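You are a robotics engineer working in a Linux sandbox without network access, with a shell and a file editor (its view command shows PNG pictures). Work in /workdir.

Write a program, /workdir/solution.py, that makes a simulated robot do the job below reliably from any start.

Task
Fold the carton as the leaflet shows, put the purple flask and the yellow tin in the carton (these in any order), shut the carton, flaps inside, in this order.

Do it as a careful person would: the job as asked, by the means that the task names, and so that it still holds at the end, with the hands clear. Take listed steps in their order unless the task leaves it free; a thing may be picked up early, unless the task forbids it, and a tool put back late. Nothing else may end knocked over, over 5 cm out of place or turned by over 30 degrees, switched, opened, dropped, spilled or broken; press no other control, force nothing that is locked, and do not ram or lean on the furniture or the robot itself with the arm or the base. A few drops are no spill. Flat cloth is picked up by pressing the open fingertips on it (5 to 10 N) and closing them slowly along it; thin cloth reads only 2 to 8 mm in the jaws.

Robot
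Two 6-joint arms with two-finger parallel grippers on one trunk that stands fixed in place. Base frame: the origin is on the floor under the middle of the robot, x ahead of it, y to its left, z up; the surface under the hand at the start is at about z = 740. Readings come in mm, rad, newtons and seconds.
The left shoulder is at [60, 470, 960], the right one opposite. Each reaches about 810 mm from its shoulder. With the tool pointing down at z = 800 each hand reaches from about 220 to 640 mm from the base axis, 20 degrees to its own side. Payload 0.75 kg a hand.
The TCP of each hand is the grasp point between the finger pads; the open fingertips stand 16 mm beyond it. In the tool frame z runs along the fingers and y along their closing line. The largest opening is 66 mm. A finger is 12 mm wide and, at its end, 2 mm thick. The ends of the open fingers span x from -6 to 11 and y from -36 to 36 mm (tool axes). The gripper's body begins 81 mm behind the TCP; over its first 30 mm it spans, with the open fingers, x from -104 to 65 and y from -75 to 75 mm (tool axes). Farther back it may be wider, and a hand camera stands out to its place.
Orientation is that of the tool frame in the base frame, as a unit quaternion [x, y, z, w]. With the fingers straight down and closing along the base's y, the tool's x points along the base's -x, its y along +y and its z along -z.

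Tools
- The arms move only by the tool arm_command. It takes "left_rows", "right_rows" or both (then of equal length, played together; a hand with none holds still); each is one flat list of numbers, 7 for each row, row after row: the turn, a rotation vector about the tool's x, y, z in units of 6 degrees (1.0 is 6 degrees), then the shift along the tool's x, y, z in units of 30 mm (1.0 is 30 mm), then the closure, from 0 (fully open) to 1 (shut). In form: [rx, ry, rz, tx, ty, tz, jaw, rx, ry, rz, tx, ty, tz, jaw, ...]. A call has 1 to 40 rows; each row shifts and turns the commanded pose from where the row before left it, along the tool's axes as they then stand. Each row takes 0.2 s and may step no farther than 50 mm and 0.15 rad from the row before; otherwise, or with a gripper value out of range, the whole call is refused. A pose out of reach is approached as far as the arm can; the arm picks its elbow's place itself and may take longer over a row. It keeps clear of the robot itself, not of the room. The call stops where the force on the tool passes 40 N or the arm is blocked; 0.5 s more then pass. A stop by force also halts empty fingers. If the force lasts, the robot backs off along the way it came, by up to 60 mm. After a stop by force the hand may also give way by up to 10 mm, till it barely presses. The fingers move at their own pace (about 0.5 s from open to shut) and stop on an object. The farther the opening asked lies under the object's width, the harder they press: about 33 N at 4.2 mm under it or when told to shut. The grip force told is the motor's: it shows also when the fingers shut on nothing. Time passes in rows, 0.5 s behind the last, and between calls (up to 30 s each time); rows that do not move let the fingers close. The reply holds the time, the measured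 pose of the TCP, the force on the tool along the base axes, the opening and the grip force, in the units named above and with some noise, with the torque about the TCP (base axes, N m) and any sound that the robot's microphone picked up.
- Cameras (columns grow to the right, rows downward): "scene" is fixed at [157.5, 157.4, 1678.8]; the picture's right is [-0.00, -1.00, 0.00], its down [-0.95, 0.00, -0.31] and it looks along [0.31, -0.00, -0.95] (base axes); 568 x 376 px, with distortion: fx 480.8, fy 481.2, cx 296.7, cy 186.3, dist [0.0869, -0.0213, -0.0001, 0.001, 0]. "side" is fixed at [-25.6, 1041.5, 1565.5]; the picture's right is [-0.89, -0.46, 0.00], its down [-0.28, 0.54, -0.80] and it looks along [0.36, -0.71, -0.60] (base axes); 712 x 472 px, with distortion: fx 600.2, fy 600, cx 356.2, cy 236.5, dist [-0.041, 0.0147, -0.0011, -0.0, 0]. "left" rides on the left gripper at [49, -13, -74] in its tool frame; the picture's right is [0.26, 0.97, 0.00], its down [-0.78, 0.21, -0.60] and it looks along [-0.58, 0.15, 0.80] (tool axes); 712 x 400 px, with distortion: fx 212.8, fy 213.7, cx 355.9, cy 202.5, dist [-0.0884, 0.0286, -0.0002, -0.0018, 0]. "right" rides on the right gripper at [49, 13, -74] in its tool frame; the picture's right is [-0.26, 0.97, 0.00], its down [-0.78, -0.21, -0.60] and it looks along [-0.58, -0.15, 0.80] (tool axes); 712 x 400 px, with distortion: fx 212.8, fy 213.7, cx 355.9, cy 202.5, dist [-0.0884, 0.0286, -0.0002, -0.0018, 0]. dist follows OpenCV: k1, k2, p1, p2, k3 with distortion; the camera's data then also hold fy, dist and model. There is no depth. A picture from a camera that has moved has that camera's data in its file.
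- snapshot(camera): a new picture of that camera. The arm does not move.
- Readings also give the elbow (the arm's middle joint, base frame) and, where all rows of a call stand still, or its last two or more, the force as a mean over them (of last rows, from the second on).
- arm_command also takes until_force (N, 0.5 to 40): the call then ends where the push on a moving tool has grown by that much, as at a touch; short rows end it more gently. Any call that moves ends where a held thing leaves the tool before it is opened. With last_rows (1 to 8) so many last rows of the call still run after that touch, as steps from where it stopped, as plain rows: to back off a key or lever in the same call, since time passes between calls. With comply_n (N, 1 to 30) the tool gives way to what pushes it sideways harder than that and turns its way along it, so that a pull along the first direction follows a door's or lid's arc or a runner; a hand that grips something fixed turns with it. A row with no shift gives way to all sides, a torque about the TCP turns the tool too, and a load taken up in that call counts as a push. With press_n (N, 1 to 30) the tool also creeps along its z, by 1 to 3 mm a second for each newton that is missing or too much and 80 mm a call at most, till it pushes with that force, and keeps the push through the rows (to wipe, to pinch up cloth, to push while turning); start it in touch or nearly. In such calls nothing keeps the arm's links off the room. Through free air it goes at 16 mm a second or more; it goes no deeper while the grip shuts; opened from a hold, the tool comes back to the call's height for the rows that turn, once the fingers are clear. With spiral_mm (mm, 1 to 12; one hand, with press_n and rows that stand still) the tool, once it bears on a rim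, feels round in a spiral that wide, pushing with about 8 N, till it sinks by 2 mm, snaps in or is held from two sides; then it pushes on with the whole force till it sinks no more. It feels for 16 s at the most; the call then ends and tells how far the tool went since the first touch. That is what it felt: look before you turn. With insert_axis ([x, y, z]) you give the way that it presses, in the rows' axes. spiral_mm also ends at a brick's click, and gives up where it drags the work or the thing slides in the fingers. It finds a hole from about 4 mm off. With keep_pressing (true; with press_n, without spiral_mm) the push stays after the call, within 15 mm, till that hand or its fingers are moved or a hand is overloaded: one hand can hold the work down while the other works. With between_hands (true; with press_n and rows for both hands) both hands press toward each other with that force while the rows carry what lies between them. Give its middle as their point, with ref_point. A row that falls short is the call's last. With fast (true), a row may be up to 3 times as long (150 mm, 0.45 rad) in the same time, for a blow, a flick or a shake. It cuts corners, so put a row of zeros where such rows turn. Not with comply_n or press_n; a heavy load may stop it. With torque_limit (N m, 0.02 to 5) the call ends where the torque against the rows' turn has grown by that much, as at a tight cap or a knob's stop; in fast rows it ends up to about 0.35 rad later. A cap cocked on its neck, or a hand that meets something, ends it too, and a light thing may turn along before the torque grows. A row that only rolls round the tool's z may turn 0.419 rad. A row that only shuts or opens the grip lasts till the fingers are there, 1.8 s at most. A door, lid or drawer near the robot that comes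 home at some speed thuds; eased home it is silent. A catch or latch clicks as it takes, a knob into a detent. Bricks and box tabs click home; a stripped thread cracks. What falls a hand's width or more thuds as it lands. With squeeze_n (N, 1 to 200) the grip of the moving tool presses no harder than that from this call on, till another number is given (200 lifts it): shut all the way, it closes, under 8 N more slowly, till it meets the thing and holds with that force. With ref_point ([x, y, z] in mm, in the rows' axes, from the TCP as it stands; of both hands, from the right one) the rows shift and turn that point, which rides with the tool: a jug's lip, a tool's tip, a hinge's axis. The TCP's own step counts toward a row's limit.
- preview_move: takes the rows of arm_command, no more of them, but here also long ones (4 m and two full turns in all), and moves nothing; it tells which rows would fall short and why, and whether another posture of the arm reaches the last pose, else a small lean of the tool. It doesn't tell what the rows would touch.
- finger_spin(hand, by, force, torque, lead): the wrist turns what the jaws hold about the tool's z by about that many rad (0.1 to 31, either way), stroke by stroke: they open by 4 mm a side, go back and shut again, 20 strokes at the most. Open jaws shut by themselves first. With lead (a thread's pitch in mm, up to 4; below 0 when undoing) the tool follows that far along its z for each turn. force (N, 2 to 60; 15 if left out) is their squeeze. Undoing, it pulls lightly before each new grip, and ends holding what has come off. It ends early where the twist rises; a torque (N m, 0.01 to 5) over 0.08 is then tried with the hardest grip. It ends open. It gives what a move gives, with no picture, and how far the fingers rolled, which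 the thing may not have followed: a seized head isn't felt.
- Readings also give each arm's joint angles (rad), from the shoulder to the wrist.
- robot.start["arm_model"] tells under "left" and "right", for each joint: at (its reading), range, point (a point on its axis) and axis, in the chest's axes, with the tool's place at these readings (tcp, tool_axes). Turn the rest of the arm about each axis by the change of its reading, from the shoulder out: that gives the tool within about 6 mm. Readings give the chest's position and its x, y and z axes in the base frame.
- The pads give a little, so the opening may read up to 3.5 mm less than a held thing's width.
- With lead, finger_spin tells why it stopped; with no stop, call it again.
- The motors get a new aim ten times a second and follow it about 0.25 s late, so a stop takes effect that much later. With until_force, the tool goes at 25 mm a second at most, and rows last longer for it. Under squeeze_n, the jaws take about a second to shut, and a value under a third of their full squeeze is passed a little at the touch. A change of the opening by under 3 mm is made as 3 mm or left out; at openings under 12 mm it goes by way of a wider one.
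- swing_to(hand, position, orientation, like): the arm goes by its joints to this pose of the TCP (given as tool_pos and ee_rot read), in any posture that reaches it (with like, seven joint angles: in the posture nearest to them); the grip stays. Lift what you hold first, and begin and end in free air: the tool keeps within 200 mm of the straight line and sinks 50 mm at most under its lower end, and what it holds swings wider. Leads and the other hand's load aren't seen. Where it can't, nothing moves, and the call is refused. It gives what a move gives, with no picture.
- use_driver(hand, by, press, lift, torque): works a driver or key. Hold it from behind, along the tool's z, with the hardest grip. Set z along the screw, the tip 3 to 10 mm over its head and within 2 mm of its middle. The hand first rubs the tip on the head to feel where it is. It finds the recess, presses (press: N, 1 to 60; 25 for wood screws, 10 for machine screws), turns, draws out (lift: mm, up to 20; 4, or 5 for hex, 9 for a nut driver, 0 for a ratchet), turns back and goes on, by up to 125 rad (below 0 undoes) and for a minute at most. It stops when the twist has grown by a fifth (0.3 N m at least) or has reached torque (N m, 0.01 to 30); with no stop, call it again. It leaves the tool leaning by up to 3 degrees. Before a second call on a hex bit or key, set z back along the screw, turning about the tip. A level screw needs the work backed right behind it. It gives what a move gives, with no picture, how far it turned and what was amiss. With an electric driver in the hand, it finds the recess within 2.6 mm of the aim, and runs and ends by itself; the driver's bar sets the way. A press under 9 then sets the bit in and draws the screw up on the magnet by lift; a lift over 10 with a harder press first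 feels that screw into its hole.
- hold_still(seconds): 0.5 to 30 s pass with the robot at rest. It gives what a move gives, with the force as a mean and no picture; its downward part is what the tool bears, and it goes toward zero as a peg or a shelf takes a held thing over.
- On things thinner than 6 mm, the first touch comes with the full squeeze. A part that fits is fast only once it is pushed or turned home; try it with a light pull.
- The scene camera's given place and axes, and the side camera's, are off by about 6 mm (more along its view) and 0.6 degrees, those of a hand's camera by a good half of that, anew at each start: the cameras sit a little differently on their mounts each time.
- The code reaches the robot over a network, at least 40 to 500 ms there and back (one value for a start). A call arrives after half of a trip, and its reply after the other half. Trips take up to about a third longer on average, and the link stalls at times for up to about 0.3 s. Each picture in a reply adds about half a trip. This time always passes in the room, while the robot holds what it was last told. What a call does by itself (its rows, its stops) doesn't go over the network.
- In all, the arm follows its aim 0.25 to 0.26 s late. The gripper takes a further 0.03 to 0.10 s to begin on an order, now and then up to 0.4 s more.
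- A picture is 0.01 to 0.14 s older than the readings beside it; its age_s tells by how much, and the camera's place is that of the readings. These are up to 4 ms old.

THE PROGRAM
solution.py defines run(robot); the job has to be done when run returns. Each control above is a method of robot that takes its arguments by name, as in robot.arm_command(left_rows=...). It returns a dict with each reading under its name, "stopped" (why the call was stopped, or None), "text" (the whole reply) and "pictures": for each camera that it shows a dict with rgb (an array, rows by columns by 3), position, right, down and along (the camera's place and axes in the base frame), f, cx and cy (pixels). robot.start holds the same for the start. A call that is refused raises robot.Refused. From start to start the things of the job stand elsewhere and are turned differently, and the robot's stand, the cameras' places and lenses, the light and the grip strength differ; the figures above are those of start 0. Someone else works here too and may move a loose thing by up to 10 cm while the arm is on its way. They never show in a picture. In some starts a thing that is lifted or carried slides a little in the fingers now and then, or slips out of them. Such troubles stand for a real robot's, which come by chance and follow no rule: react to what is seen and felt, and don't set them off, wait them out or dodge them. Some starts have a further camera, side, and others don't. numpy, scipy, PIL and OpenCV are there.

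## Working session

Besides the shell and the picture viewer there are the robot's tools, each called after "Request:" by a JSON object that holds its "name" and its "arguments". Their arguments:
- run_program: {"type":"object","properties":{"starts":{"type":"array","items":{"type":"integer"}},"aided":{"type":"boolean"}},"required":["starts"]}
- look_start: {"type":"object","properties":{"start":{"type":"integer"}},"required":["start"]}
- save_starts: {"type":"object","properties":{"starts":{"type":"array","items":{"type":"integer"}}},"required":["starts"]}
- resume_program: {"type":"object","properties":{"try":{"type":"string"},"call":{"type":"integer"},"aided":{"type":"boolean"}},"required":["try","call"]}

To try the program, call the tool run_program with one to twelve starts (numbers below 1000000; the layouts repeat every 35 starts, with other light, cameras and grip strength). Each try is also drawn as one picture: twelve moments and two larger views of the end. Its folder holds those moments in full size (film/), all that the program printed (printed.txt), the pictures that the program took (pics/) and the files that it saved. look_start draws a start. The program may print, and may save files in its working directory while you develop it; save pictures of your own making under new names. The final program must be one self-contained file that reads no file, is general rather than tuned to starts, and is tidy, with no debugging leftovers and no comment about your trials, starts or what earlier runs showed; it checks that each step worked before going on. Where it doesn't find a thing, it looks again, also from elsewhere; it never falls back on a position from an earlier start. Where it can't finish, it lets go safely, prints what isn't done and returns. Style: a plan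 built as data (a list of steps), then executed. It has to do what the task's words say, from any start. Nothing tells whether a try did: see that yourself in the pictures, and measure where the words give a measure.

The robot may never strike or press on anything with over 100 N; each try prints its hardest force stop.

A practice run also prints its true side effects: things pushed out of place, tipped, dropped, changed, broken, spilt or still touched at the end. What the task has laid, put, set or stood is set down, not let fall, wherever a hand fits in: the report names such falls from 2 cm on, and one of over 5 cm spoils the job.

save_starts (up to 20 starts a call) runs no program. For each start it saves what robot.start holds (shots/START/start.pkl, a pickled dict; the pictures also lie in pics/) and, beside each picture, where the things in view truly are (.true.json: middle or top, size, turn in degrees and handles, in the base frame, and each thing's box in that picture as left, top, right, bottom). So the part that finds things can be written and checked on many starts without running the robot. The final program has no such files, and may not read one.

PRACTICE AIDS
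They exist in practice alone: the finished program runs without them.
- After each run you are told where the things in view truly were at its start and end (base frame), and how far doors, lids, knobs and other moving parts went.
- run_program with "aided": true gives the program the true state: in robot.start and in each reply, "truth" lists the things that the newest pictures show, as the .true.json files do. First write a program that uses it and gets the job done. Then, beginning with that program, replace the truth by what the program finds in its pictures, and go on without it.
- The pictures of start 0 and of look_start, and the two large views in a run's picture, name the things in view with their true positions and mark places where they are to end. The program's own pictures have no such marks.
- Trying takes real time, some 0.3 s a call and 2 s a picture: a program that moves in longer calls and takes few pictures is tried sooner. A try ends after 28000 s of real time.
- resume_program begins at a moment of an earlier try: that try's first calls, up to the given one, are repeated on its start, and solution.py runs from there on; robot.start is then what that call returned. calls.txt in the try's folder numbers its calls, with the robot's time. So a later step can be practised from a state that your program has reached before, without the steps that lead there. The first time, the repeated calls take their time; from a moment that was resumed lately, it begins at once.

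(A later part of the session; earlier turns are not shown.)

```bash
cd /workdir; ls -la dev; cat dev/b.sh; cat dev/arm.py
```

```text
total 164
drwxr-xr-x 2 agent agent  4096 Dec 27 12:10 .
drwxr-xr-x 8 agent agent  4096 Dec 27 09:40 ..
-rw-r--r-- 1 agent agent  8905 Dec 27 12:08 arm.py
-rw-r--r-- 1 agent agent  7308 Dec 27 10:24 arm0.py
-rwxr-xr-x 1 agent agent   228 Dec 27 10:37 b.sh
-rw-r--r-- 1 agent agent  4023 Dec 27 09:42 base0.py
-rw-r--r-- 1 agent agent  1447 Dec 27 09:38 cam.py
-rw-r--r-- 1 agent agent  3076 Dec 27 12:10 devkit.py
-rw-r--r-- 1 agent agent  1121 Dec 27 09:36 e1.py
-rw-r--r-- 1 agent agent  1367 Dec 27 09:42 e2.py
-rw-r--r-- 1 agent agent  1261 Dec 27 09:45 e3.py
-rw-r--r-- 1 agent agent  1136 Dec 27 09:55 e4.py
-rw-r--r-- 1 agent agent  1826 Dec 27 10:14 e5.py
-rw-r--r-- 1 agent agent  1457 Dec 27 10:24 e6.py
-rw-r--r-- 1 agent agent   821 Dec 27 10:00 fing.py
-rw-r--r-- 1 agent agent  5704 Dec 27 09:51 fit0.py
-rw-r--r-- 1 agent agent  2510 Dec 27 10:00 fit1.py
-rw-r--r-- 1 agent agent   925 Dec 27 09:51 fit2.py
-rw-r--r-- 1 agent agent  2042 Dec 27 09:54 fit3.py
-rw-r--r-- 1 agent agent   700 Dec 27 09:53 fit4.py
-rw-r--r-- 1 agent agent  2036 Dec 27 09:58 fit5.py
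-rw-r--r-- 1 agent agent  1076 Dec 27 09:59 fit6.py
-rw-r--r-- 1 agent agent   479 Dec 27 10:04 fit7.py
-rw-r--r-- 1 agent agent   389 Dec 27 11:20 hist.py
-rw-r--r-- 1 agent agent  1939 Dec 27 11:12 kin.py
-rw-r--r-- 1 agent agent  1232 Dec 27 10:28 lay.py
-rw-r--r-- 1 agent agent  2827 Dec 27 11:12 mock.py
-rw-r--r-- 1 agent agent  2074 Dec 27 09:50 model.py
-rw-r--r-- 1 agent agent  1018 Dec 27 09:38 off.py
-rw-r--r-- 1 agent agent  1571 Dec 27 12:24 s1.py
-rw-r--r-- 1 agent agent  2333 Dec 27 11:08 s2.py
-rw-r--r-- 1 agent agent  1226 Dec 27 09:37 sheet.py
-rw-r--r-- 1 agent agent 12622 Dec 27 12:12 steps.py
-rw-r--r-- 1 agent agent  1262 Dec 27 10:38 t1.py
#!/bin/bash
# build an experiment and run it on the mock
cd /workdir/dev; cat kin.py model.py arm.py devkit.py steps.py t1.py $1 > ../solution.py; python3 mock.py ${2:-4} 2>&1 | grep -E "MOCK|mock|Error|Trouble|line " | tail -8
HANDS = ('left', 'right')
X, Y, Z = np.eye(3)
STIFF = np.array([150, 265, 240, 55, 90, 15.])
SAG = np.array([0, 2.4, 1.5, 5, 2, 0]) / 1000
BAND = np.array([3, 8, 4, 3, 4.6, 3.8]) / 1000
BAND_LOAD = np.array([0, 1.2, 1, 0, 0, 0]) / 1000
FLEX = np.radians([0, -.025, .06, .1, .05, 0])
GIVE = np.array([1, 1, 1.5, 2, 2, 2]) / 1000
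OPENING = 66.0


class Trouble(Exception):
    """A step did not go as it should."""


def sin(deg):
    return np.sin(np.radians(deg))


def cos(deg):
    return np.cos(np.radians(deg))


def rot(axis, deg):
    return turn(axis, math.radians(deg))


def attitude(toward, tilt, camera):
    """The tool leans by tilt from straight down, its fingers toward one way, its camera on another side."""
    z = unit(toward) * sin(tilt) - Z * cos(tilt)
    x = unit(camera - z * np.dot(camera, z))
    return np.column_stack([x, np.cross(z, x), z])


def weight(chain, q):
    """The torques (N m) that the arm's own weight puts on its joints."""
    _, R, J, points = chain.forward(q, True)
    shoulder, elbow, wrist = points[[1, 2, 4]]
    places = np.array([shoulder, shoulder + .74 * (elbow - shoulder), elbow + .35 * (wrist - elbow),
                       elbow + .84 * (wrist - elbow), wrist + R[:, 2] * 47, wrist + R[:, 2] * 95 - R[:, 0] * 12])
    masses = np.array([0, .8, .79, .32, .41, .75])[:, None]
    moment = np.cumsum((masses * places)[::-1], 0)[::-1] - np.cumsum(masses[::-1], 0)[::-1] * points
    return -9.81e-3 * (J[3] * moment[:, 1] - J[4] * moment[:, 0])


class Arm:
    """Turns wishes for a point of the tool (place, force) into rows, allowing for sag, friction and give."""

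    def __init__(self, name, chain):
        self.name, self.chain = name, chain
        self.side = 1 if name == 'left' else -1
        self.offset, self.way, self.wrench, self.load = np.zeros((4, 6))
        self.tip = np.array([2.5, 0, 16])
        self.gap, self.clench = OPENING, OPENING
        self.rows = []

    def pose(self, q=None):
        q = self.q if q is None else q
        return self.chain.forward(q + self.offset + FLEX * weight(self.chain, q))

    def where(self):
        p, R = self.pose()
        return p + R @ (self.tip * [1, self.opening / max(self.gap, 1), 1])

    def wish(self):
        p, R = self.pose(self.aim)
        return p + R @ self.tip

    def solve(self, p, R, q):
        q, miss = self.chain.inverse(p, R, q + self.offset)
        q = q - self.offset
        return q - FLEX * weight(self.chain, q), miss

    def posture(self, p, R):
        way = p - 200 * R[:, 2] - self.chain.point[1]
        waist = -self.side * math.atan2(way[1], way[0])
        found = [self.solve(p, R, np.array([waist, .5, 1.5, a, .9, b])) for a in (-.8, .8) for b in (-1.5, 1.5)]
        found = [q for q, miss in found if miss < 1 and q[4] > 0]
        if not found:
            raise Trouble(f'the {self.name} hand cannot reach {p.round()}')
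        return min(found, key=lambda q: abs(q[3]) + .3 * abs(q[5]))

    def jaw(self):
        return np.clip(1 - min(self.gap, self.clench) / OPENING, 0, 1)

    def row(self, q, gap, wrench):
        _, R, J, _ = self.chain.forward(q, True)
        g = weight(self.chain, q)
        load = J.T @ np.r_[wrench[:3] / 1000, wrench[3:] + np.cross(R @ self.tip, wrench[:3]) / 1000]
        self.way = np.clip(self.way + (q - self.aim + GIVE * (load - self.load)) / .0007, -1, 1)
        self.aim, self.gap, self.wrench, self.load = q, gap, wrench, load
        p1, R1 = self.chain.forward(q - SAG * g + (BAND + BAND_LOAD * np.abs(g)) * self.way + self.load / STIFF)
        p0, R0, _ = self.rows[-1] if self.rows else self.sent
        spin = rotvec(R0.T @ R1)
        n = int(max(np.linalg.norm(spin) / .145, np.linalg.norm(p1 - p0) / 48)) + 1
        for s in np.arange(1, n + 1) / n:
            self.rows.append((p0 + (p1 - p0) * s, R0 @ Rot.from_rotvec(spin * s).as_matrix(), self.jaw()))

    def to(self, P=None, R=None, tip=None, gap=None, force=None, twist=0.0, step=20, rows=1):
        """Queues a straight move of the tool's point tip to P, the force on the work changing evenly."""
        p0, R0 = self.pose(self.aim)
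        tip0, gap0, wrench0 = self.tip, self.gap, self.wrench
        gap = gap0 if gap is None else gap
        if tip is None:
            tip = tip0 * [1, (gap + 1e-6) / (gap0 + 1e-6), 1]
        else:
            tip0 = np.array(tip, float) * [1, (gap0 + 1e-6) / (gap + 1e-6), 1]
        P0 = p0 + R0 @ tip0
        P, R = P0 if P is None else P, R0 if R is None else R
        wrench = wrench0 if force is None else np.r_[force, 0, 0, twist]
        spin = rotvec(R0.T @ R)
        n = math.ceil(max(rows, np.linalg.norm(P - P0) / step, np.linalg.norm(spin) / .08,
                          np.linalg.norm(wrench - wrench0) / 4) - 1e-6)
        for s in np.arange(1, n + 1) / n:
            Rk = R0 @ Rot.from_rotvec(spin * s).as_matrix()
            self.tip = tip0 + (tip - tip0) * s
            q, miss = self.solve(P0 + (P - P0) * s - Rk @ self.tip, Rk, self.aim)
            if miss > 1:
                raise Trouble(f'the {self.name} hand cannot reach {P.round()}')
            self.row(q, gap0 + (gap - gap0) * s, wrench0 + (wrench - wrench0) * s)

    def swing(self, P, R, tip, gap):
        """Queues a move through free air along which the joints turn evenly."""
        self.tip = np.array(tip, float)
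        q0, q1 = self.aim, self.posture(P - R @ self.tip, R)
        n = math.ceil(max(1, np.abs((q1 - q0) / [.06, .06, .08, .12, .12, .12]).max()))
        for s in np.arange(1, n + 1) / n:
            self.row(q0 + (q1 - q0) * s, gap, np.zeros(6))

    def wait(self, rows):
        self.rows += [(*(self.rows[-1] if self.rows else self.sent)[:2], self.jaw())] * rows

    def encode(self, rows):
        flat = []
        for p, R, jaw in rows:
            p0, R0, _ = self.sent
            flat += [*np.degrees(rotvec(R0.T @ R)) / 6, *R0.T @ (p - p0) / 30, jaw]
            self.sent = p, R, jaw
        return [float(v) for v in flat]

    def felt(self):
        """The force that the tool's point puts on the work, from how far the joints have given way."""
        _, R, J, _ = self.chain.forward(self.q, True)
        J = (J[:3] + np.cross(J[3:].T, R @ self.tip).T) / 1000
        doubt = np.array([.3, .7, .5, .15, .2, .1])
        return np.linalg.lstsq(J.T / doubt[:, None], (STIFF * (self.aim - self.q) + self.load) / doubt, rcond=None)[0]


class Rig:
    """Both arms and the link to the robot."""

    def __init__(self, robot, start):
        self.robot = robot
        chest = np.array(start['chest position'])
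        self.arms = {h: Arm(h, Chain(start['arm_model'][h], chest)) for h in HANDS}
        self.read(start)

    def read(self, reply):
        for h, arm in self.arms.items():
            arm.q = np.array(reply[h + '_joint angles'])[JOINTS]
            arm.opening = reply[h + '_opening']

    def anchor(self, arm, rise=0.0):
        """Makes the robot's commanded pose a known one, close to where the hand is."""
        p, R = arm.chain.forward(arm.q)
        arm.aim, _ = arm.chain.inverse(p + rise * Z, R, arm.q)
        arm.sent, arm.rows = (*arm.chain.forward(arm.aim), 0), []
        arm.way, arm.wrench, arm.load = np.zeros((3, 6))
        self.read(self.robot.swing_to(hand=arm.name, position=arm.sent[0].tolist(),
                                      orientation=Rot.from_matrix(arm.sent[1]).as_quat().tolist(),
                                      like=np.insert(arm.aim, 2, 0).tolist()))

    def align(self):
        n = max(len(arm.rows) for arm in self.arms.values())
        for arm in self.arms.values():
            arm.wait(n - len(arm.rows))
        return n

    def play(self, **options):
        """Sends the queued rows. Card that gives way in the jaws stops a call; the rest is then sent again."""
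        moving = [arm for arm in self.arms.values() if arm.rows]
        n, first = self.align(), 0
        rows = {arm: arm.rows for arm in moving}
        for arm in self.arms.values():
            arm.rows = []
        for _ in range(n // 40 + 8):
            if first >= n:
                return
            reply = self.robot.arm_command(
                **{arm.name + '_rows': arm.encode(rows[arm][first:first + 40]) for arm in rows}, **options)
            self.read(reply)
            if 'left the tool' in (reply['stopped'] or ''):
                first += max(int(re.search(r'row (\d+)', reply['text'])[1]) - 2, 0)
                for arm in rows:
                    arm.sent = (np.array(reply[arm.name + '_tool_pos']), Rot.from_quat(reply[arm.name + '_ee_rot']).as_matrix(), 0)
            elif reply['stopped'] or 'out of reach' in reply['text']:
                break
            else:
                first += 40
        raise Trouble(f"a move was cut short: {reply['stopped'] or 'out of reach'}")

    def pause(self, seconds):
        self.read(self.robot.hold_still(seconds=seconds))
```

```bash
cd /workdir; cat dev/steps.py
```

```text
FINGERTIP = 16.0
HALF = THICK / 2


class Crease(namedtuple('Crease', 'point out width stiff curl')):
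    """A point of a crease and the panel beyond it; stiff is the push at its edge per 100 degrees, curl a strip between."""

    def axes(self, angle):
        return self.out * cos(angle) + Z * sin(angle), Z * cos(angle) - self.out * sin(angle)

    def outside(self, angle, reach):
        """The point of the panel's outer face that far from the crease."""
        along, across = self.axes(angle)
        return self.point + Z * HALF + self.curl * self.axes(angle / 2)[0] + along * reach - across * HALF


class Frame:
    """A place and heading on the table."""

    def __init__(self, x, y, yaw):
        self.x, self.y, self.yaw = x, y, yaw
        self.origin, self.R = np.array([x, y, TABLE]), rot(Z, yaw + 1e-9)

    def __call__(self, *P):
        return self.origin + self.R @ np.array(P[0] if len(P) == 1 else P, float)

    def local(self, P):
        return (P - self.origin) @ self.R


def fingertip(R, way, gap=OPENING):
    """The inner edge of the end of that finger which lies toward way, in the tool's frame."""
    return np.array([2.5, np.sign(R[:, 1] @ way) * gap / 2, FINGERTIP])


class Job:
    def __init__(self, rig):
        self.rig = rig
        self.left, self.right = rig.arms['left'], rig.arms['right']
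        self.holder = None

    def other(self, arm):
        return self.right if arm is self.left else self.left

    def rise(self, arm, height=110):
        P = arm.wish()
        arm.to(force=[0, 0, 0])
        arm.to(np.r_[P[:2], max(P[2], TABLE + height)], step=15)

    def park(self, *arms):
        """Takes hands up and to their own side of the carton."""
        for arm in arms:
            self.rise(arm)
        for arm in arms:
            P = np.array([self.frame.x - 20, self.frame.y + arm.side * 210, TABLE + 150])
            arm.swing(P, attitude(-arm.side * Y, 10, arm.side * Y - X), [2.5, 0, FINGERTIP], OPENING)
            if arm is self.holder:
                self.holder = None

    def hold(self, arm, spot, press=20, tilt=38, gap=OPENING):
        """Presses both fingertips on the carton, coming from the arm's own side."""
        f = self.frame
        R = f.R @ attitude(-arm.side * Y, tilt, arm.side * Y)
        arm.swing(f(*spot, 110), R, [8, 0, FINGERTIP], gap)
        arm.to(f(*spot, 15))
        arm.to(f(*spot, THICK), step=4)
        arm.to(force=-press * Z)
        self.holder, self.press = arm, press

    def slide(self, arm, spot, target):
        """Slides the carton to target under the fingertips that hold it."""
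        f = self.frame
        R = f.R.T @ arm.pose(arm.aim)[1]
        arm.to(force=-12 * Z)
        way = target(*spot, 0) - f(*spot, 0)
        arm.to(force=-12 * Z + 4 * way / max(np.linalg.norm(way), 5), twist=.35 * np.clip((target.yaw - f.yaw) / 3, -1, 1))
        arm.to(target(*spot, THICK), target.R @ R, step=6, rows=abs(target.yaw - f.yaw) / 2)
        arm.wait(2)
        arm.to(force=-self.press * Z)

    def approach_edge(self, arm, c, camera):
        R = self.frame.R @ attitude(c.out, -5, camera)
        P = self.frame(c.outside(0, c.width + 5))
        arm.swing(P + 90 * Z, R, fingertip(R, self.frame.R @ c.out), OPENING)
        arm.to(P + 25 * Z)

    def prise(self, arm, c, camera, peak=30, extra=0.0):
        """Lifts a flat panel a little: one finger pins the card, the other squeezes the edge and the hand rolls."""
        f, out = self.frame, self.frame.R @ c.out
        edge = f(c.outside(0, c.width))

        def hand(roll, gap, way):
            R = f.R @ attitude(c.out, roll + extra, camera)
            return R, fingertip(R, way, gap), gap
        arm.to(edge + 5 * out + 8 * Z, *hand(-5, OPENING, out))
        arm.to(edge + 5 * out, step=4)
        arm.to(force=-4 * Z)
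        arm.to(edge, force=-4 * Z - 4 * out, step=2)
        arm.to(force=-18 * Z - 4 * out)
        for k in range(1, 7):
            arm.to(edge, *hand(-5 + .8 * k, OPENING - 3.2 * k, out))
            arm.wait(2)
            self.rig.play(squeeze_n=11)
            if DEBUG: show(self, f'k{k} {arm.opening:.1f}/{arm.gap:.1f}', arm)
            if arm.opening > arm.gap + 1.2:
                break
        gripped = arm.opening > arm.gap + 1.2
        show(self, f'scan k{k} {arm.opening:.1f}/{arm.gap:.1f}', arm)
        if gripped:
            pin = c.outside(0, c.width - arm.opening) + Z * THICK
            arm.clench, extra = arm.opening - 10, extra - 5 + .8 * k + 2.2
            for angle in range(0, peak + 1, 6):
                v = c.outside(angle, c.width) - pin
                roll = math.degrees(math.atan2(v[2], v @ c.out)) + .4 * (angle == 0)
                arm.to(f(pin), *hand(roll, np.linalg.norm(v), -out), force=-20 * Z - 8 * out, rows=2)
            arm.wait(10)
            self.rig.play()
            gripped = arm.opening > arm.clench + 1.5
            show(self, f'prised {arm.opening:.1f}/{arm.gap:.1f}', arm)
        arm.clench = OPENING
        arm.to(gap=OPENING, force=-6 * Z, rows=3)
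        arm.to(edge + 5 * out + (4 + c.width * sin(peak)) * Z, force=[0, 0, 0], tip=hand(0, OPENING, out)[1])
        arm.to(edge + 6 * out + 8 * Z, *hand(-5, OPENING, out))
        self.rig.play(squeeze_n=200)
        return gripped

    def sweep(self, arm, c, hand, first, last):
        """Carries a raised panel from one angle to another with a fingertip that comes from under its edge."""
        f, rising = self.frame, last > first
        most = c.width / 2 - 6
        for angle in np.linspace(first, last, int(abs(last - first) / 7) + 2):
            along, across = c.axes(angle)
            depth = np.interp(angle, [45, 80], [min(c.outside(first, c.width)[2], most), most])
            P = c.outside(angle, c.width) - depth * (Z + c.out * .17 if angle < 80 else along)
            force = c.stiff * angle / 100 * across - np.interp(angle, [10, 40, 75], [5, 4, 0]) * along
            arm.to(f(P), *hand(angle), force=f.R @ force * rising, step=6)

    def overbend(self, arm, c, hand, first, peak):
        """Bends a raised panel so far past its place, and so long, that it springs back to that place."""
        f = self.frame
        self.holder.to(force=-self.press * Z + 3 * f.R @ c.out)
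        arm.to(f(c.outside(0, c.width + 6) + 8 * Z), *hand(first))
        arm.to(f(c.outside(0, c.width + 4) + Z), step=3)
        self.sweep(arm, c, hand, first, peak)
        self.rig.play()
        show(self, 'peak', arm, self.holder)
        self.rig.pause(5)
        show(self, 'held', arm)
        self.sweep(arm, c, hand, peak, .55 * peak)
        arm.to(arm.wish() + f.R @ c.out * 6)
        self.rise(arm, 70)
        self.holder.to(force=-self.press * Z)
        self.rig.play()
        show(self, 'done', arm)

    def open_hand(self, c, camera):
        def hand(angle):
            R = self.frame.R @ rot(np.cross(camera, Z), np.interp(angle, [15, 70], [0, 15])) @ attitude(-c.out, 6, camera)
            return R, fingertip(R, self.frame.R @ c.out), OPENING
        return hand

    def shut_hand(self, c, camera):
        def hand(angle):
            R = self.frame.R @ attitude(-c.out, np.interp(angle, [30, 100], [30, 40]), camera)
            return R, fingertip(R, -self.frame.R @ c.out, 6), 3
        return hand

    def lift(self, arm, c, camera, peak=30, extra=0):
        self.approach_edge(arm, c, camera)
        self.rig.play()
        self.look(arm)
        for _ in range(3):
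            gripped = self.prise(arm, c, camera, peak, extra)
            self.look(arm)
            show(self, f'released {gripped}', arm)
            if gripped: break
        if not gripped and type(self.rig.robot.robot).__name__ != 'Mock': raise Trouble('no grip')

    def fold_side(self, s, arm, station):
        holder = self.other(arm)
        spot = (-20 * s, 25 * holder.side)
        self.hold(holder, spot)
        if station:
            self.slide(holder, spot, station)
        self.rig.play()
        self.look(holder)
        show(self, 'slid', holder)
        c, camera = Crease(np.array([81.5 * s, 25 * arm.side, 0]), s * X, 38, 4.5, 0), holder.side * Y
        self.lift(arm, c, camera)
        self.overbend(arm, c, self.open_hand(c, camera), 10, 143)

    def curl_front(self):
        arm, c = self.right, Crease(np.array([0, -112, 0]), -Y, 35, 2.8, 7)
        self.lift(arm, c, -X, 48)
        hand = self.shut_hand(c, -X)
        arm.to(self.frame(c.outside(0, c.width + 12) + 45 * Z))
        arm.swing(self.frame(c.outside(0, c.width + 12) + 40 * Z), *hand(0))
        self.hold(self.left, (0, -78), tilt=42, gap=30)
        self.rig.play()
        self.look(arm)
        show(self, 'holding', self.left)
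        self.overbend(arm, c, hand, 15, 135)

    def close_front(self):
        arm, f = self.right, self.frame
        wall = Crease(np.array([0, -74, 0]), -Y, 38, 4.5, 0)

        def hand(tilt, gap):
            R = f.R @ attitude(Y, tilt, -X)
            return R, fingertip(R, -f.R[:, 1], gap), gap
        arm.to(f(0, -165, 70))
        arm.swing(f(0, -165, 45), *hand(40, OPENING))
        arm.to(f(0, -130, 10))
        arm.to(f(0, -120, 1), step=4)
        arm.to(f(0, -107, 1), force=f.R @ [0, 2, 0], step=4)
        self.rig.play()
        show(self, 'under', arm)
        for angle in range(20, 93, 8):
            depth = np.interp(angle, [20, 46], [12, 0])
            P = wall.outside(angle, np.interp(angle, [20, 46], [38, 26])) + depth * np.array([0, sin(44), -cos(44)])
            arm.to(f(P), *hand(np.interp(angle, [40, 92], [40, 58]), OPENING), force=f.R @ wall.axes(angle)[1] * angle / 15, step=5)
        arm.to(f(0, -75.4, 28), *hand(58, 44), rows=3)
        self.rig.play(squeeze_n=14)
        show(self, 'up', arm, self.left)
        for low, tilt, gap, push, down in ((28, 44, 37, 5, 2), (28, 26, 31, 3, 7), (27, 10, 29, 3, 9), (22, 0, 29, 3, 9), (14, -3, 29, 4, 7), (6, -3, 29, 4, 3)):
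            arm.to(f(0, -75.4 - max(-tilt, 0) * .5, low), *hand(tilt, gap), force=f.R @ [0, push, -down], rows=4)
            self.rig.play(squeeze_n=200)
            show(self, f'roll t{tilt:.0f} op{arm.opening:.1f}/{gap:.1f}', arm)
        for gap in (20, 14, 10):
            arm.to(f(0, -76.5, 6), *hand(-3, gap), force=f.R @ [0, 3, -1], rows=3)
            arm.wait(2)
            self.rig.play()
            show(self, f'shut op{arm.opening:.1f}/{gap}', arm)
        arm.clench = 0
        arm.wait(6)
        self.rig.play()
        show(self, f'hard op{arm.opening:.1f}', arm)
        self.rig.robot.snapshot(camera='right'); keep(self)
        arm.clench = OPENING
        for gap in (14, 20, 50):
            arm.to(gap=gap, force=[0, 0, 0], rows=3)
            self.rig.play()
            show(self, f'open op{arm.opening:.1f}', arm)
        arm.to(f(0, -95, 14))
        arm.to(f(0, -100, 70))
        self.rig.play()
        show(self, 'done', arm)

    def fold_ear(self, s, t, peak=153):
        arm = self.left if t > 0 else self.right
        R = self.frame.R @ rot(Y, 6 * (s < 0)) @ attitude(-t * Y, 18, -t * Y)

        def move(angle, wide=0):
            pivot = np.array([s * np.interp(angle, [90, 130], [86, 82]), t * 71, 22])
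            along, across = t * Y * cos(angle) - s * X * sin(angle), -t * Y * sin(angle) - s * X * cos(angle)
            P = pivot + along * (34 - .105 * angle) - across * 7.4 + s * X * (2.5 + wide)
            gap = np.interp(angle, [112, 140], [94, 82.4]) - s * P[0] if angle > 90 else 20 + angle / 9
            return self.frame(P), R, fingertip(R, -s * self.frame.R[:, 0], gap), gap
        P, *hand = move(0, 12)
        arm.swing(P + 70 * Z, *hand)
        arm.to(P, step=12)
        self.rig.play()
        self.look(arm)
        for angle in np.linspace(0, peak, 16):
            arm.to(*move(angle))
        self.rig.play()
        show(self, 'ear peak %.1f' % arm.opening, arm)
        self.rig.pause(5)
        for angle in (140, 125, 112, 112, 95, 85):
            arm.to(*move(angle))
        self.rise(arm, 80)
        self.rig.play()
        show(self, 'done', arm)

    def fold_wing(self, s, peak, extra=0):
        arm, c = self.left, Crease(np.array([77 * s, 195, 0]), s * X, 29.5, 4.5, 0)
        self.lift(arm, c, -Y, 30, extra)
        self.overbend(arm, c, self.open_hand(c, -Y), 10, peak)

    def fold_flap(self, peak):
        arm, c = self.left, Crease(np.array([0, 250, 0]), Y, 30, 5, 0)
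        self.lift(arm, c, -X)
        hand = self.shut_hand(c, -X)
        arm.to(self.frame(c.outside(0, c.width + 12) + 45 * Z))
        arm.swing(self.frame(c.outside(0, c.width + 12) + 40 * Z), *hand(0))
        self.overbend(arm, c, hand, 10, peak)
```

```bash
cd /workdir; cat dev/model.py dev/devkit.py dev/t1.py dev/s1.py dev/mock.py
```

```text
THICK = 2.8
TABLE = 740.0

def mirrored(half):
    return half + [(-x, y) for x, y in reversed(half)]

def blank():
    """name: (parent, a point of the crease, the way the panel extends from it, outline)"""
    panels = {
        'base': (None, (0, 0), (0, 1), mirrored([(81.5, -74), (81.5, 74)])),
        'front': ('base', (0, -74), (0, -1), mirrored([(81.5, -112), (81.5, -74)])),
        'top': ('front', (0, -112), (0, -1), mirrored([(79, -119), (79, -112)])),
        'inner': ('top', (0, -119), (0, -1), mirrored([(28, -154), (29, -157.5), (61, -157.5), (62, -154), (76, -154), (78.5, -119)])),
        'back': ('base', (0, 74), (0, 1), mirrored([(81.5, 74), (81.5, 112)])),
        'lid': ('back', (0, 112), (0, 1), mirrored([(77, 112), (77, 250)])),
        'flap': ('lid', (0, 250), (0, 1), mirrored([(73, 250), (61, 280)])),
    }
    for s, tag in ((1, '+'), (-1, '-')):
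        def side(points):
            return [(s * x, y) for x, y in points][::s]
        panels['side' + tag] = ('base', (s * 81.5, 0), (s, 0), side([(81.5, -71), (119.5, -71), (119.5, 71), (81.5, 71)]))
        panels['fear' + tag] = ('side' + tag, (0, -71), (0, -1), side([(84.5, -118.5), (107.5, -118.5), (118, -99), (118, -71), (84.5, -71)]))
        panels['bear' + tag] = ('side' + tag, (0, 71), (0, 1), side([(84.5, 71), (118, 71), (118, 98), (107.5, 117), (84.5, 117)]))
        panels['wing' + tag] = ('lid', (s * 77, 0), (s, 0), side([(77, 119), (85, 122.5), (92, 129), (99, 139), (106.5, 153), (106.5, 231), (77, 244)]))
    return panels

PANELS = blank()

def panel_frames(angles):
    """Each panel's (R, t), which takes points of the flat blank to the carton's frame."""
    frames = {}
    for name, (parent, point, way, _) in PANELS.items():
        if parent is None:
            frames[name] = (np.eye(3), np.zeros(3))
            continue
        R, t = frames[parent]
        T = turn([way[1], -way[0], 0], math.radians(angles.get(name, 0.0)))
        pivot = np.array([*point, THICK / 2])
        frames[name] = (R @ T, t + R @ (pivot - T @ pivot))
    return frames
import pickle, glob
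SHORT = {'right side': 'side+', 'left side': 'side-', 'right front ear': 'fear+', 'left front ear': 'fear-', 'right back ear': 'bear+', 'left back ear': 'bear-', 'front wall': 'front', 'wall top': 'top', 'inner wall': 'inner', 'back wall': 'back', 'lid': 'lid', 'right lid wing': 'wing+', 'left lid wing': 'wing-', 'lid flap': 'flap'}
DEBUG = False
class Spy:
    """counts calls, keeps the truth and a log"""
    def __init__(s, robot):
        s.robot, s.n, s.log, s.truth, s.Refused, s.start, s.rig, s.peak = robot, 0, [], {}, robot.Refused, robot.start, None, 0
        s.note(robot.start)
    def note(s, r):
        for t in r.get('truth') or []: s.truth[SHORT.get(t['name'][7:], t['name'])] = dict(t, n=s.n)
    def __getattr__(s, name):
        def call(**kw):
            r = getattr(s.robot, name)(**kw); s.n += 1; s.note(r)
            s.log.append(dict(n=s.n, call=name, kw=kw, r=r, q={h: a.q for h, a in s.rig.arms.items()} if s.rig else None, gap={h: a.opening for h, a in s.rig.arms.items()} if s.rig else None))
            if 'left_wrist_force' in r: s.grip = {h: r[h + '_grasp_force'] for h in HANDS}; s.clock = r['clock']; s.peak = max(s.peak, *[np.linalg.norm(r[h + '_wrist_force']) for h in HANDS])
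            for l in r.get('text', '').split('\n') if name != 'snapshot' else []:
                if l and not l.startswith(('left_', 'right_', 'chest', 'clock')) and 'joints allow' not in l: print('   !', s.n, l[:160])
            return r
        return call
    def state(s):
        t = s.truth['carton']
        return "C%.0f,%.0f,%.0f y%.0f t%.0f " % (*t['centre'], t['yaw'], t['tilt']) + ' '.join(f"{k}={s.truth[k]['now']:.0f}{'' if s.truth[k]['n'] == s.n else '?'}" for k in SHORT.values() if k in s.truth and abs(s.truth[k]['now']) > 1.5 and (abs(s.truth[k]['now'] - s.truth.get('_' + k, 0)) > 1.5))
    def mark(s):
        for k in SHORT.values():
            if k in s.truth and abs(s.truth[k]['now'] - s.truth.get('_' + k, 0)) > 1.5: s.truth['_' + k] = s.truth[k]['now']
def fmt(v): return '(' + ' '.join('%.1f' % x for x in v) + ')'
def show(job, tag, *arms):
    s = job.rig.robot; t = s.truth['carton']; o, C = np.r_[t['centre'][:2], 740], rot(Z, t['yaw'])
    print(s.n, tag, *[f"{a.name[0]}{fmt(C.T @ (a.where() - o))} e{fmt(C.T @ (a.where() - a.wish()))} F{fmt(C.T @ a.felt())}" for a in arms], s.state(), 'g%.0f' % s.grip[arms[0].name] if arms else '', 'pk%.0f' % s.peak); s.mark(); s.peak = 0
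def keep(job):
    s = job.rig.robot
    pickle.dump(dict(n=s.n, truth=s.truth, arms={h: {k: v for k, v in a.__dict__.items() if k != 'chain'} for h, a in job.rig.arms.items()}, job=job.dump()), open(f'state{s.n}.pkl', 'wb'))
def restore(job, run, n):
    st = pickle.load(open(glob.glob(f'/workdir/runs/{run:03d}_*')[0] + f'/state{n}.pkl', 'rb')); s = job.rig.robot
    s.n, s.truth = st['n'], st['truth']
    for h, a in job.rig.arms.items(): a.__dict__.update(st['arms'][h]); a.sent = st['arms'][h].get('sent') or (*a.command, 0)
    job.undump(st['job'])
    if type(s.robot).__name__ == 'Mock': s.robot.load(job.rig)
def look(self, arm=None):
    s = self.rig.robot
    if s.truth['carton']['n'] != s.n: s.snapshot(camera='scene')
    t = s.truth['carton']; self.frame = Frame(*t['centre'][:2], t['yaw'])
Job.look = look
Job.dump = lambda self: dict(holder=self.holder and self.holder.name, press=getattr(self, 'press', 20))
def undump(self, d): self.holder = self.rig.arms.get(d['holder']); self.press = d['press']
Job.undump = undump
def run(robot):
    s = Spy(robot); rig = s.rig = Rig(s, pickle.load(open('/workdir/shots/4/start.pkl', 'rb'))); job = Job(rig)
    if type(robot).__name__ == 'Mock':
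        robot.rig = rig; slide = job.slide
        def slid(arm, spot, T): slide(arm, spot, T); [t.update(centre=[T.x, T.y, 741], yaw=T.yaw) for t in robot.truth if t['name'] == 'carton']
        job.slide = slid
    try:
        if RESUME: restore(job, *RESUME)
        else:
            rig.read(robot.start); RES = pickle.load(open('/workdir/tmp/res.pkl', 'rb'))
            for h, a in rig.arms.items(): a.offset = RES[4, h][0][:6]; rig.anchor(a)
            job.look(); job.park(job.left, job.right); rig.play()
        s.snapshot(camera='scene'); job.look()
        script(job, rig, s, job.left, job.right)
    finally:
        pickle.dump(s.log, open('log.pkl', 'wb'))
RESUME = (39, 132)
def script(job, rig, s, L, R):
    f = job.frame
    def hand(tilt, gap=OPENING, way=1):
        Rm = f.R @ attitude(-Y, tilt, -X)
        return Rm, fingertip(Rm, way * f.R[:, 1], gap), gap
    def ang(tag):
        rig.play(); show(job, tag, L); print('    ', *[f"{k}={s.truth[k]['now']:.0f}" for k in ('back', 'lid', 'flap', 'wing+', 'wing-') if s.truth[k]['n'] == s.n])
    job.hold(R, (0, -10), gap=40); rig.play(); job.look(); f = job.frame
    L.swing(f(0, 300, 50), *hand(42)); L.to(f(0, 266, 10)); L.to(f(0, 258, 1), step=4); L.to(f(0, 245, 1), force=f.R @ [0, -2, 0], step=4)
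    lid = Crease(np.array([0, 112, 0]), Y, 138, 1, 0)
    for a in range(4, 81, 4):
        depth = np.interp(a, [20, 46], [16, 0])
        L.to(f(lid.outside(a, np.interp(a, [20, 46], [138, 118])) + depth * np.array([0, -sin(44), -cos(44)])), force=[0, 0, 0], step=12)
        if a in (20, 80): ang(f'lid {a}')
    L.to(f(lid.outside(80, 100)), *hand(48, 0)); ang('shut')
    L.to(f(lid.outside(78, 10))); L.to(f(0, 116, 1.5), step=3); ang('foot')
    back = Crease(np.array([0, 74, 0]), Y, 38, 1, 0)
    L.to(f(0, 114, 1.5), force=f.R @ [0, -6, 0]); ang('push')
    for a in range(6, 93, 6):
        L.to(f(back.outside(a, np.interp(a, [12, 54], [40, 27]))), force=f.R @ [0, -6, np.interp(a, [0, 15, 90], [0, 3, 0])], step=4)
        if a in (18, 36, 60, 90): ang(f'back {a}')
    rig.pause(5); ang('held'); keep(job)
    for a in range(84, 39, -8): L.to(f(back.outside(a, 27)), force=[0, 0, 0], step=15)
    ang('released'); s.snapshot(camera='scene'); keep(job)
"""contact-free stand-in for the robot: catches crashes and reach problems before a real try"""
import sys,pickle,glob,json,os,runpy,numpy as np
from scipy.spatial.transform import Rotation as Rot
exec(open('/workdir/dev/kin.py').read())
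class Mock:
    rig=None
    class Refused(Exception): pass
    def __init__(s,st):
        s.start=pickle.load(open(f'/workdir/shots/{st}/start.pkl','rb'))
        s.truth=json.load(open(f'/workdir/shots/{st}/pics/000_scene.true.json'))
        if isinstance(s.truth,dict): s.truth=s.truth['things']
        s.start['truth']=s.truth; s.start.setdefault('text','')
        s.ch={h:Chain(s.start['arm_model'][h],np.array([0,0,960.])) for h in('left','right')}
        s.q={h:np.array(s.start[h+'_joint angles'])[JOINTS] for h in s.ch}; s.cmd={h:s.ch[h].forward(s.q[h]) for h in s.ch}; s.t=0; s.jaw={h:0 for h in s.ch}
    def load(s,b):
        for h,a in b.arms.items(): s.q[h]=a.q.copy(); s.cmd[h]=a.sent[:2]
    def reply(s):
        r={k:v for k,v in s.start.items() if k not in('pictures','arm_model')}; r.update(text='',stopped=None,clock=s.t,pictures={})
        for h in s.ch:
            p,R=s.ch[h].forward(s.q[h]); r[h+'_joint angles']=np.insert(getattr(s.rig.arms[h],'aim',s.q[h]) if s.rig else s.q[h],2,0).tolist(); r[h+'_tool_pos']=p.tolist(); r[h+'_ee_rot']=Rot.from_matrix(R).as_quat().tolist(); r[h+'_opening']=s.rig.arms[h].gap if s.rig else 66
        return r
    def swing_to(s,hand,position,orientation,like=None):
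        s.cmd[hand]=(np.array(position),Rot.from_quat(orientation).as_matrix()); s.q[hand],e=s.ch[hand].inverse(*s.cmd[hand],np.array(like)[JOINTS] if like else s.q[hand]); s.t+=3; return s.reply()
    def arm_command(s,left_rows=None,right_rows=None,**kw):
        for h,rows in(('left',left_rows),('right',right_rows)):
            if rows is None: continue
            rows=np.reshape(rows,(-1,7)); assert len(rows)<=40; n=len(rows)
            for r in rows:
                p,R=s.cmd[h]; assert np.linalg.norm(r[:3])*np.radians(6)<=.15 and np.linalg.norm(r[3:6])*30<=50 and 0<=r[6]<=1,(h,r)
                s.cmd[h]=(p+R@r[3:6]*30,R@Rot.from_rotvec(np.radians(6)*r[:3]).as_matrix()); q,e=s.ch[h].inverse(*s.cmd[h],s.q[h]); s.jaw[h]=r[6]
                if e>1: print('MOCK: out of reach',h,q.round(2))
                if np.abs(q-s.q[h]).max()>.3: print('MOCK: joint jump',h,(q-s.q[h]).round(2),q.round(2))
                s.q[h]=q
        s.t+=.2*n+.8; return s.reply()
    def hold_still(s,seconds): s.t+=seconds; return s.reply()
    def snapshot(s,camera): return dict(pictures={camera:s.start['pictures'].get(camera)},truth=s.truth)
if __name__=='__main__':
    os.makedirs('/workdir/tmp/mock',exist_ok=True); os.chdir('/workdir/tmp/mock')
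    m=Mock(int(sys.argv[1])); runpy.run_path('/workdir/solution.py')['run'](m); print('mock time',m.t)
```

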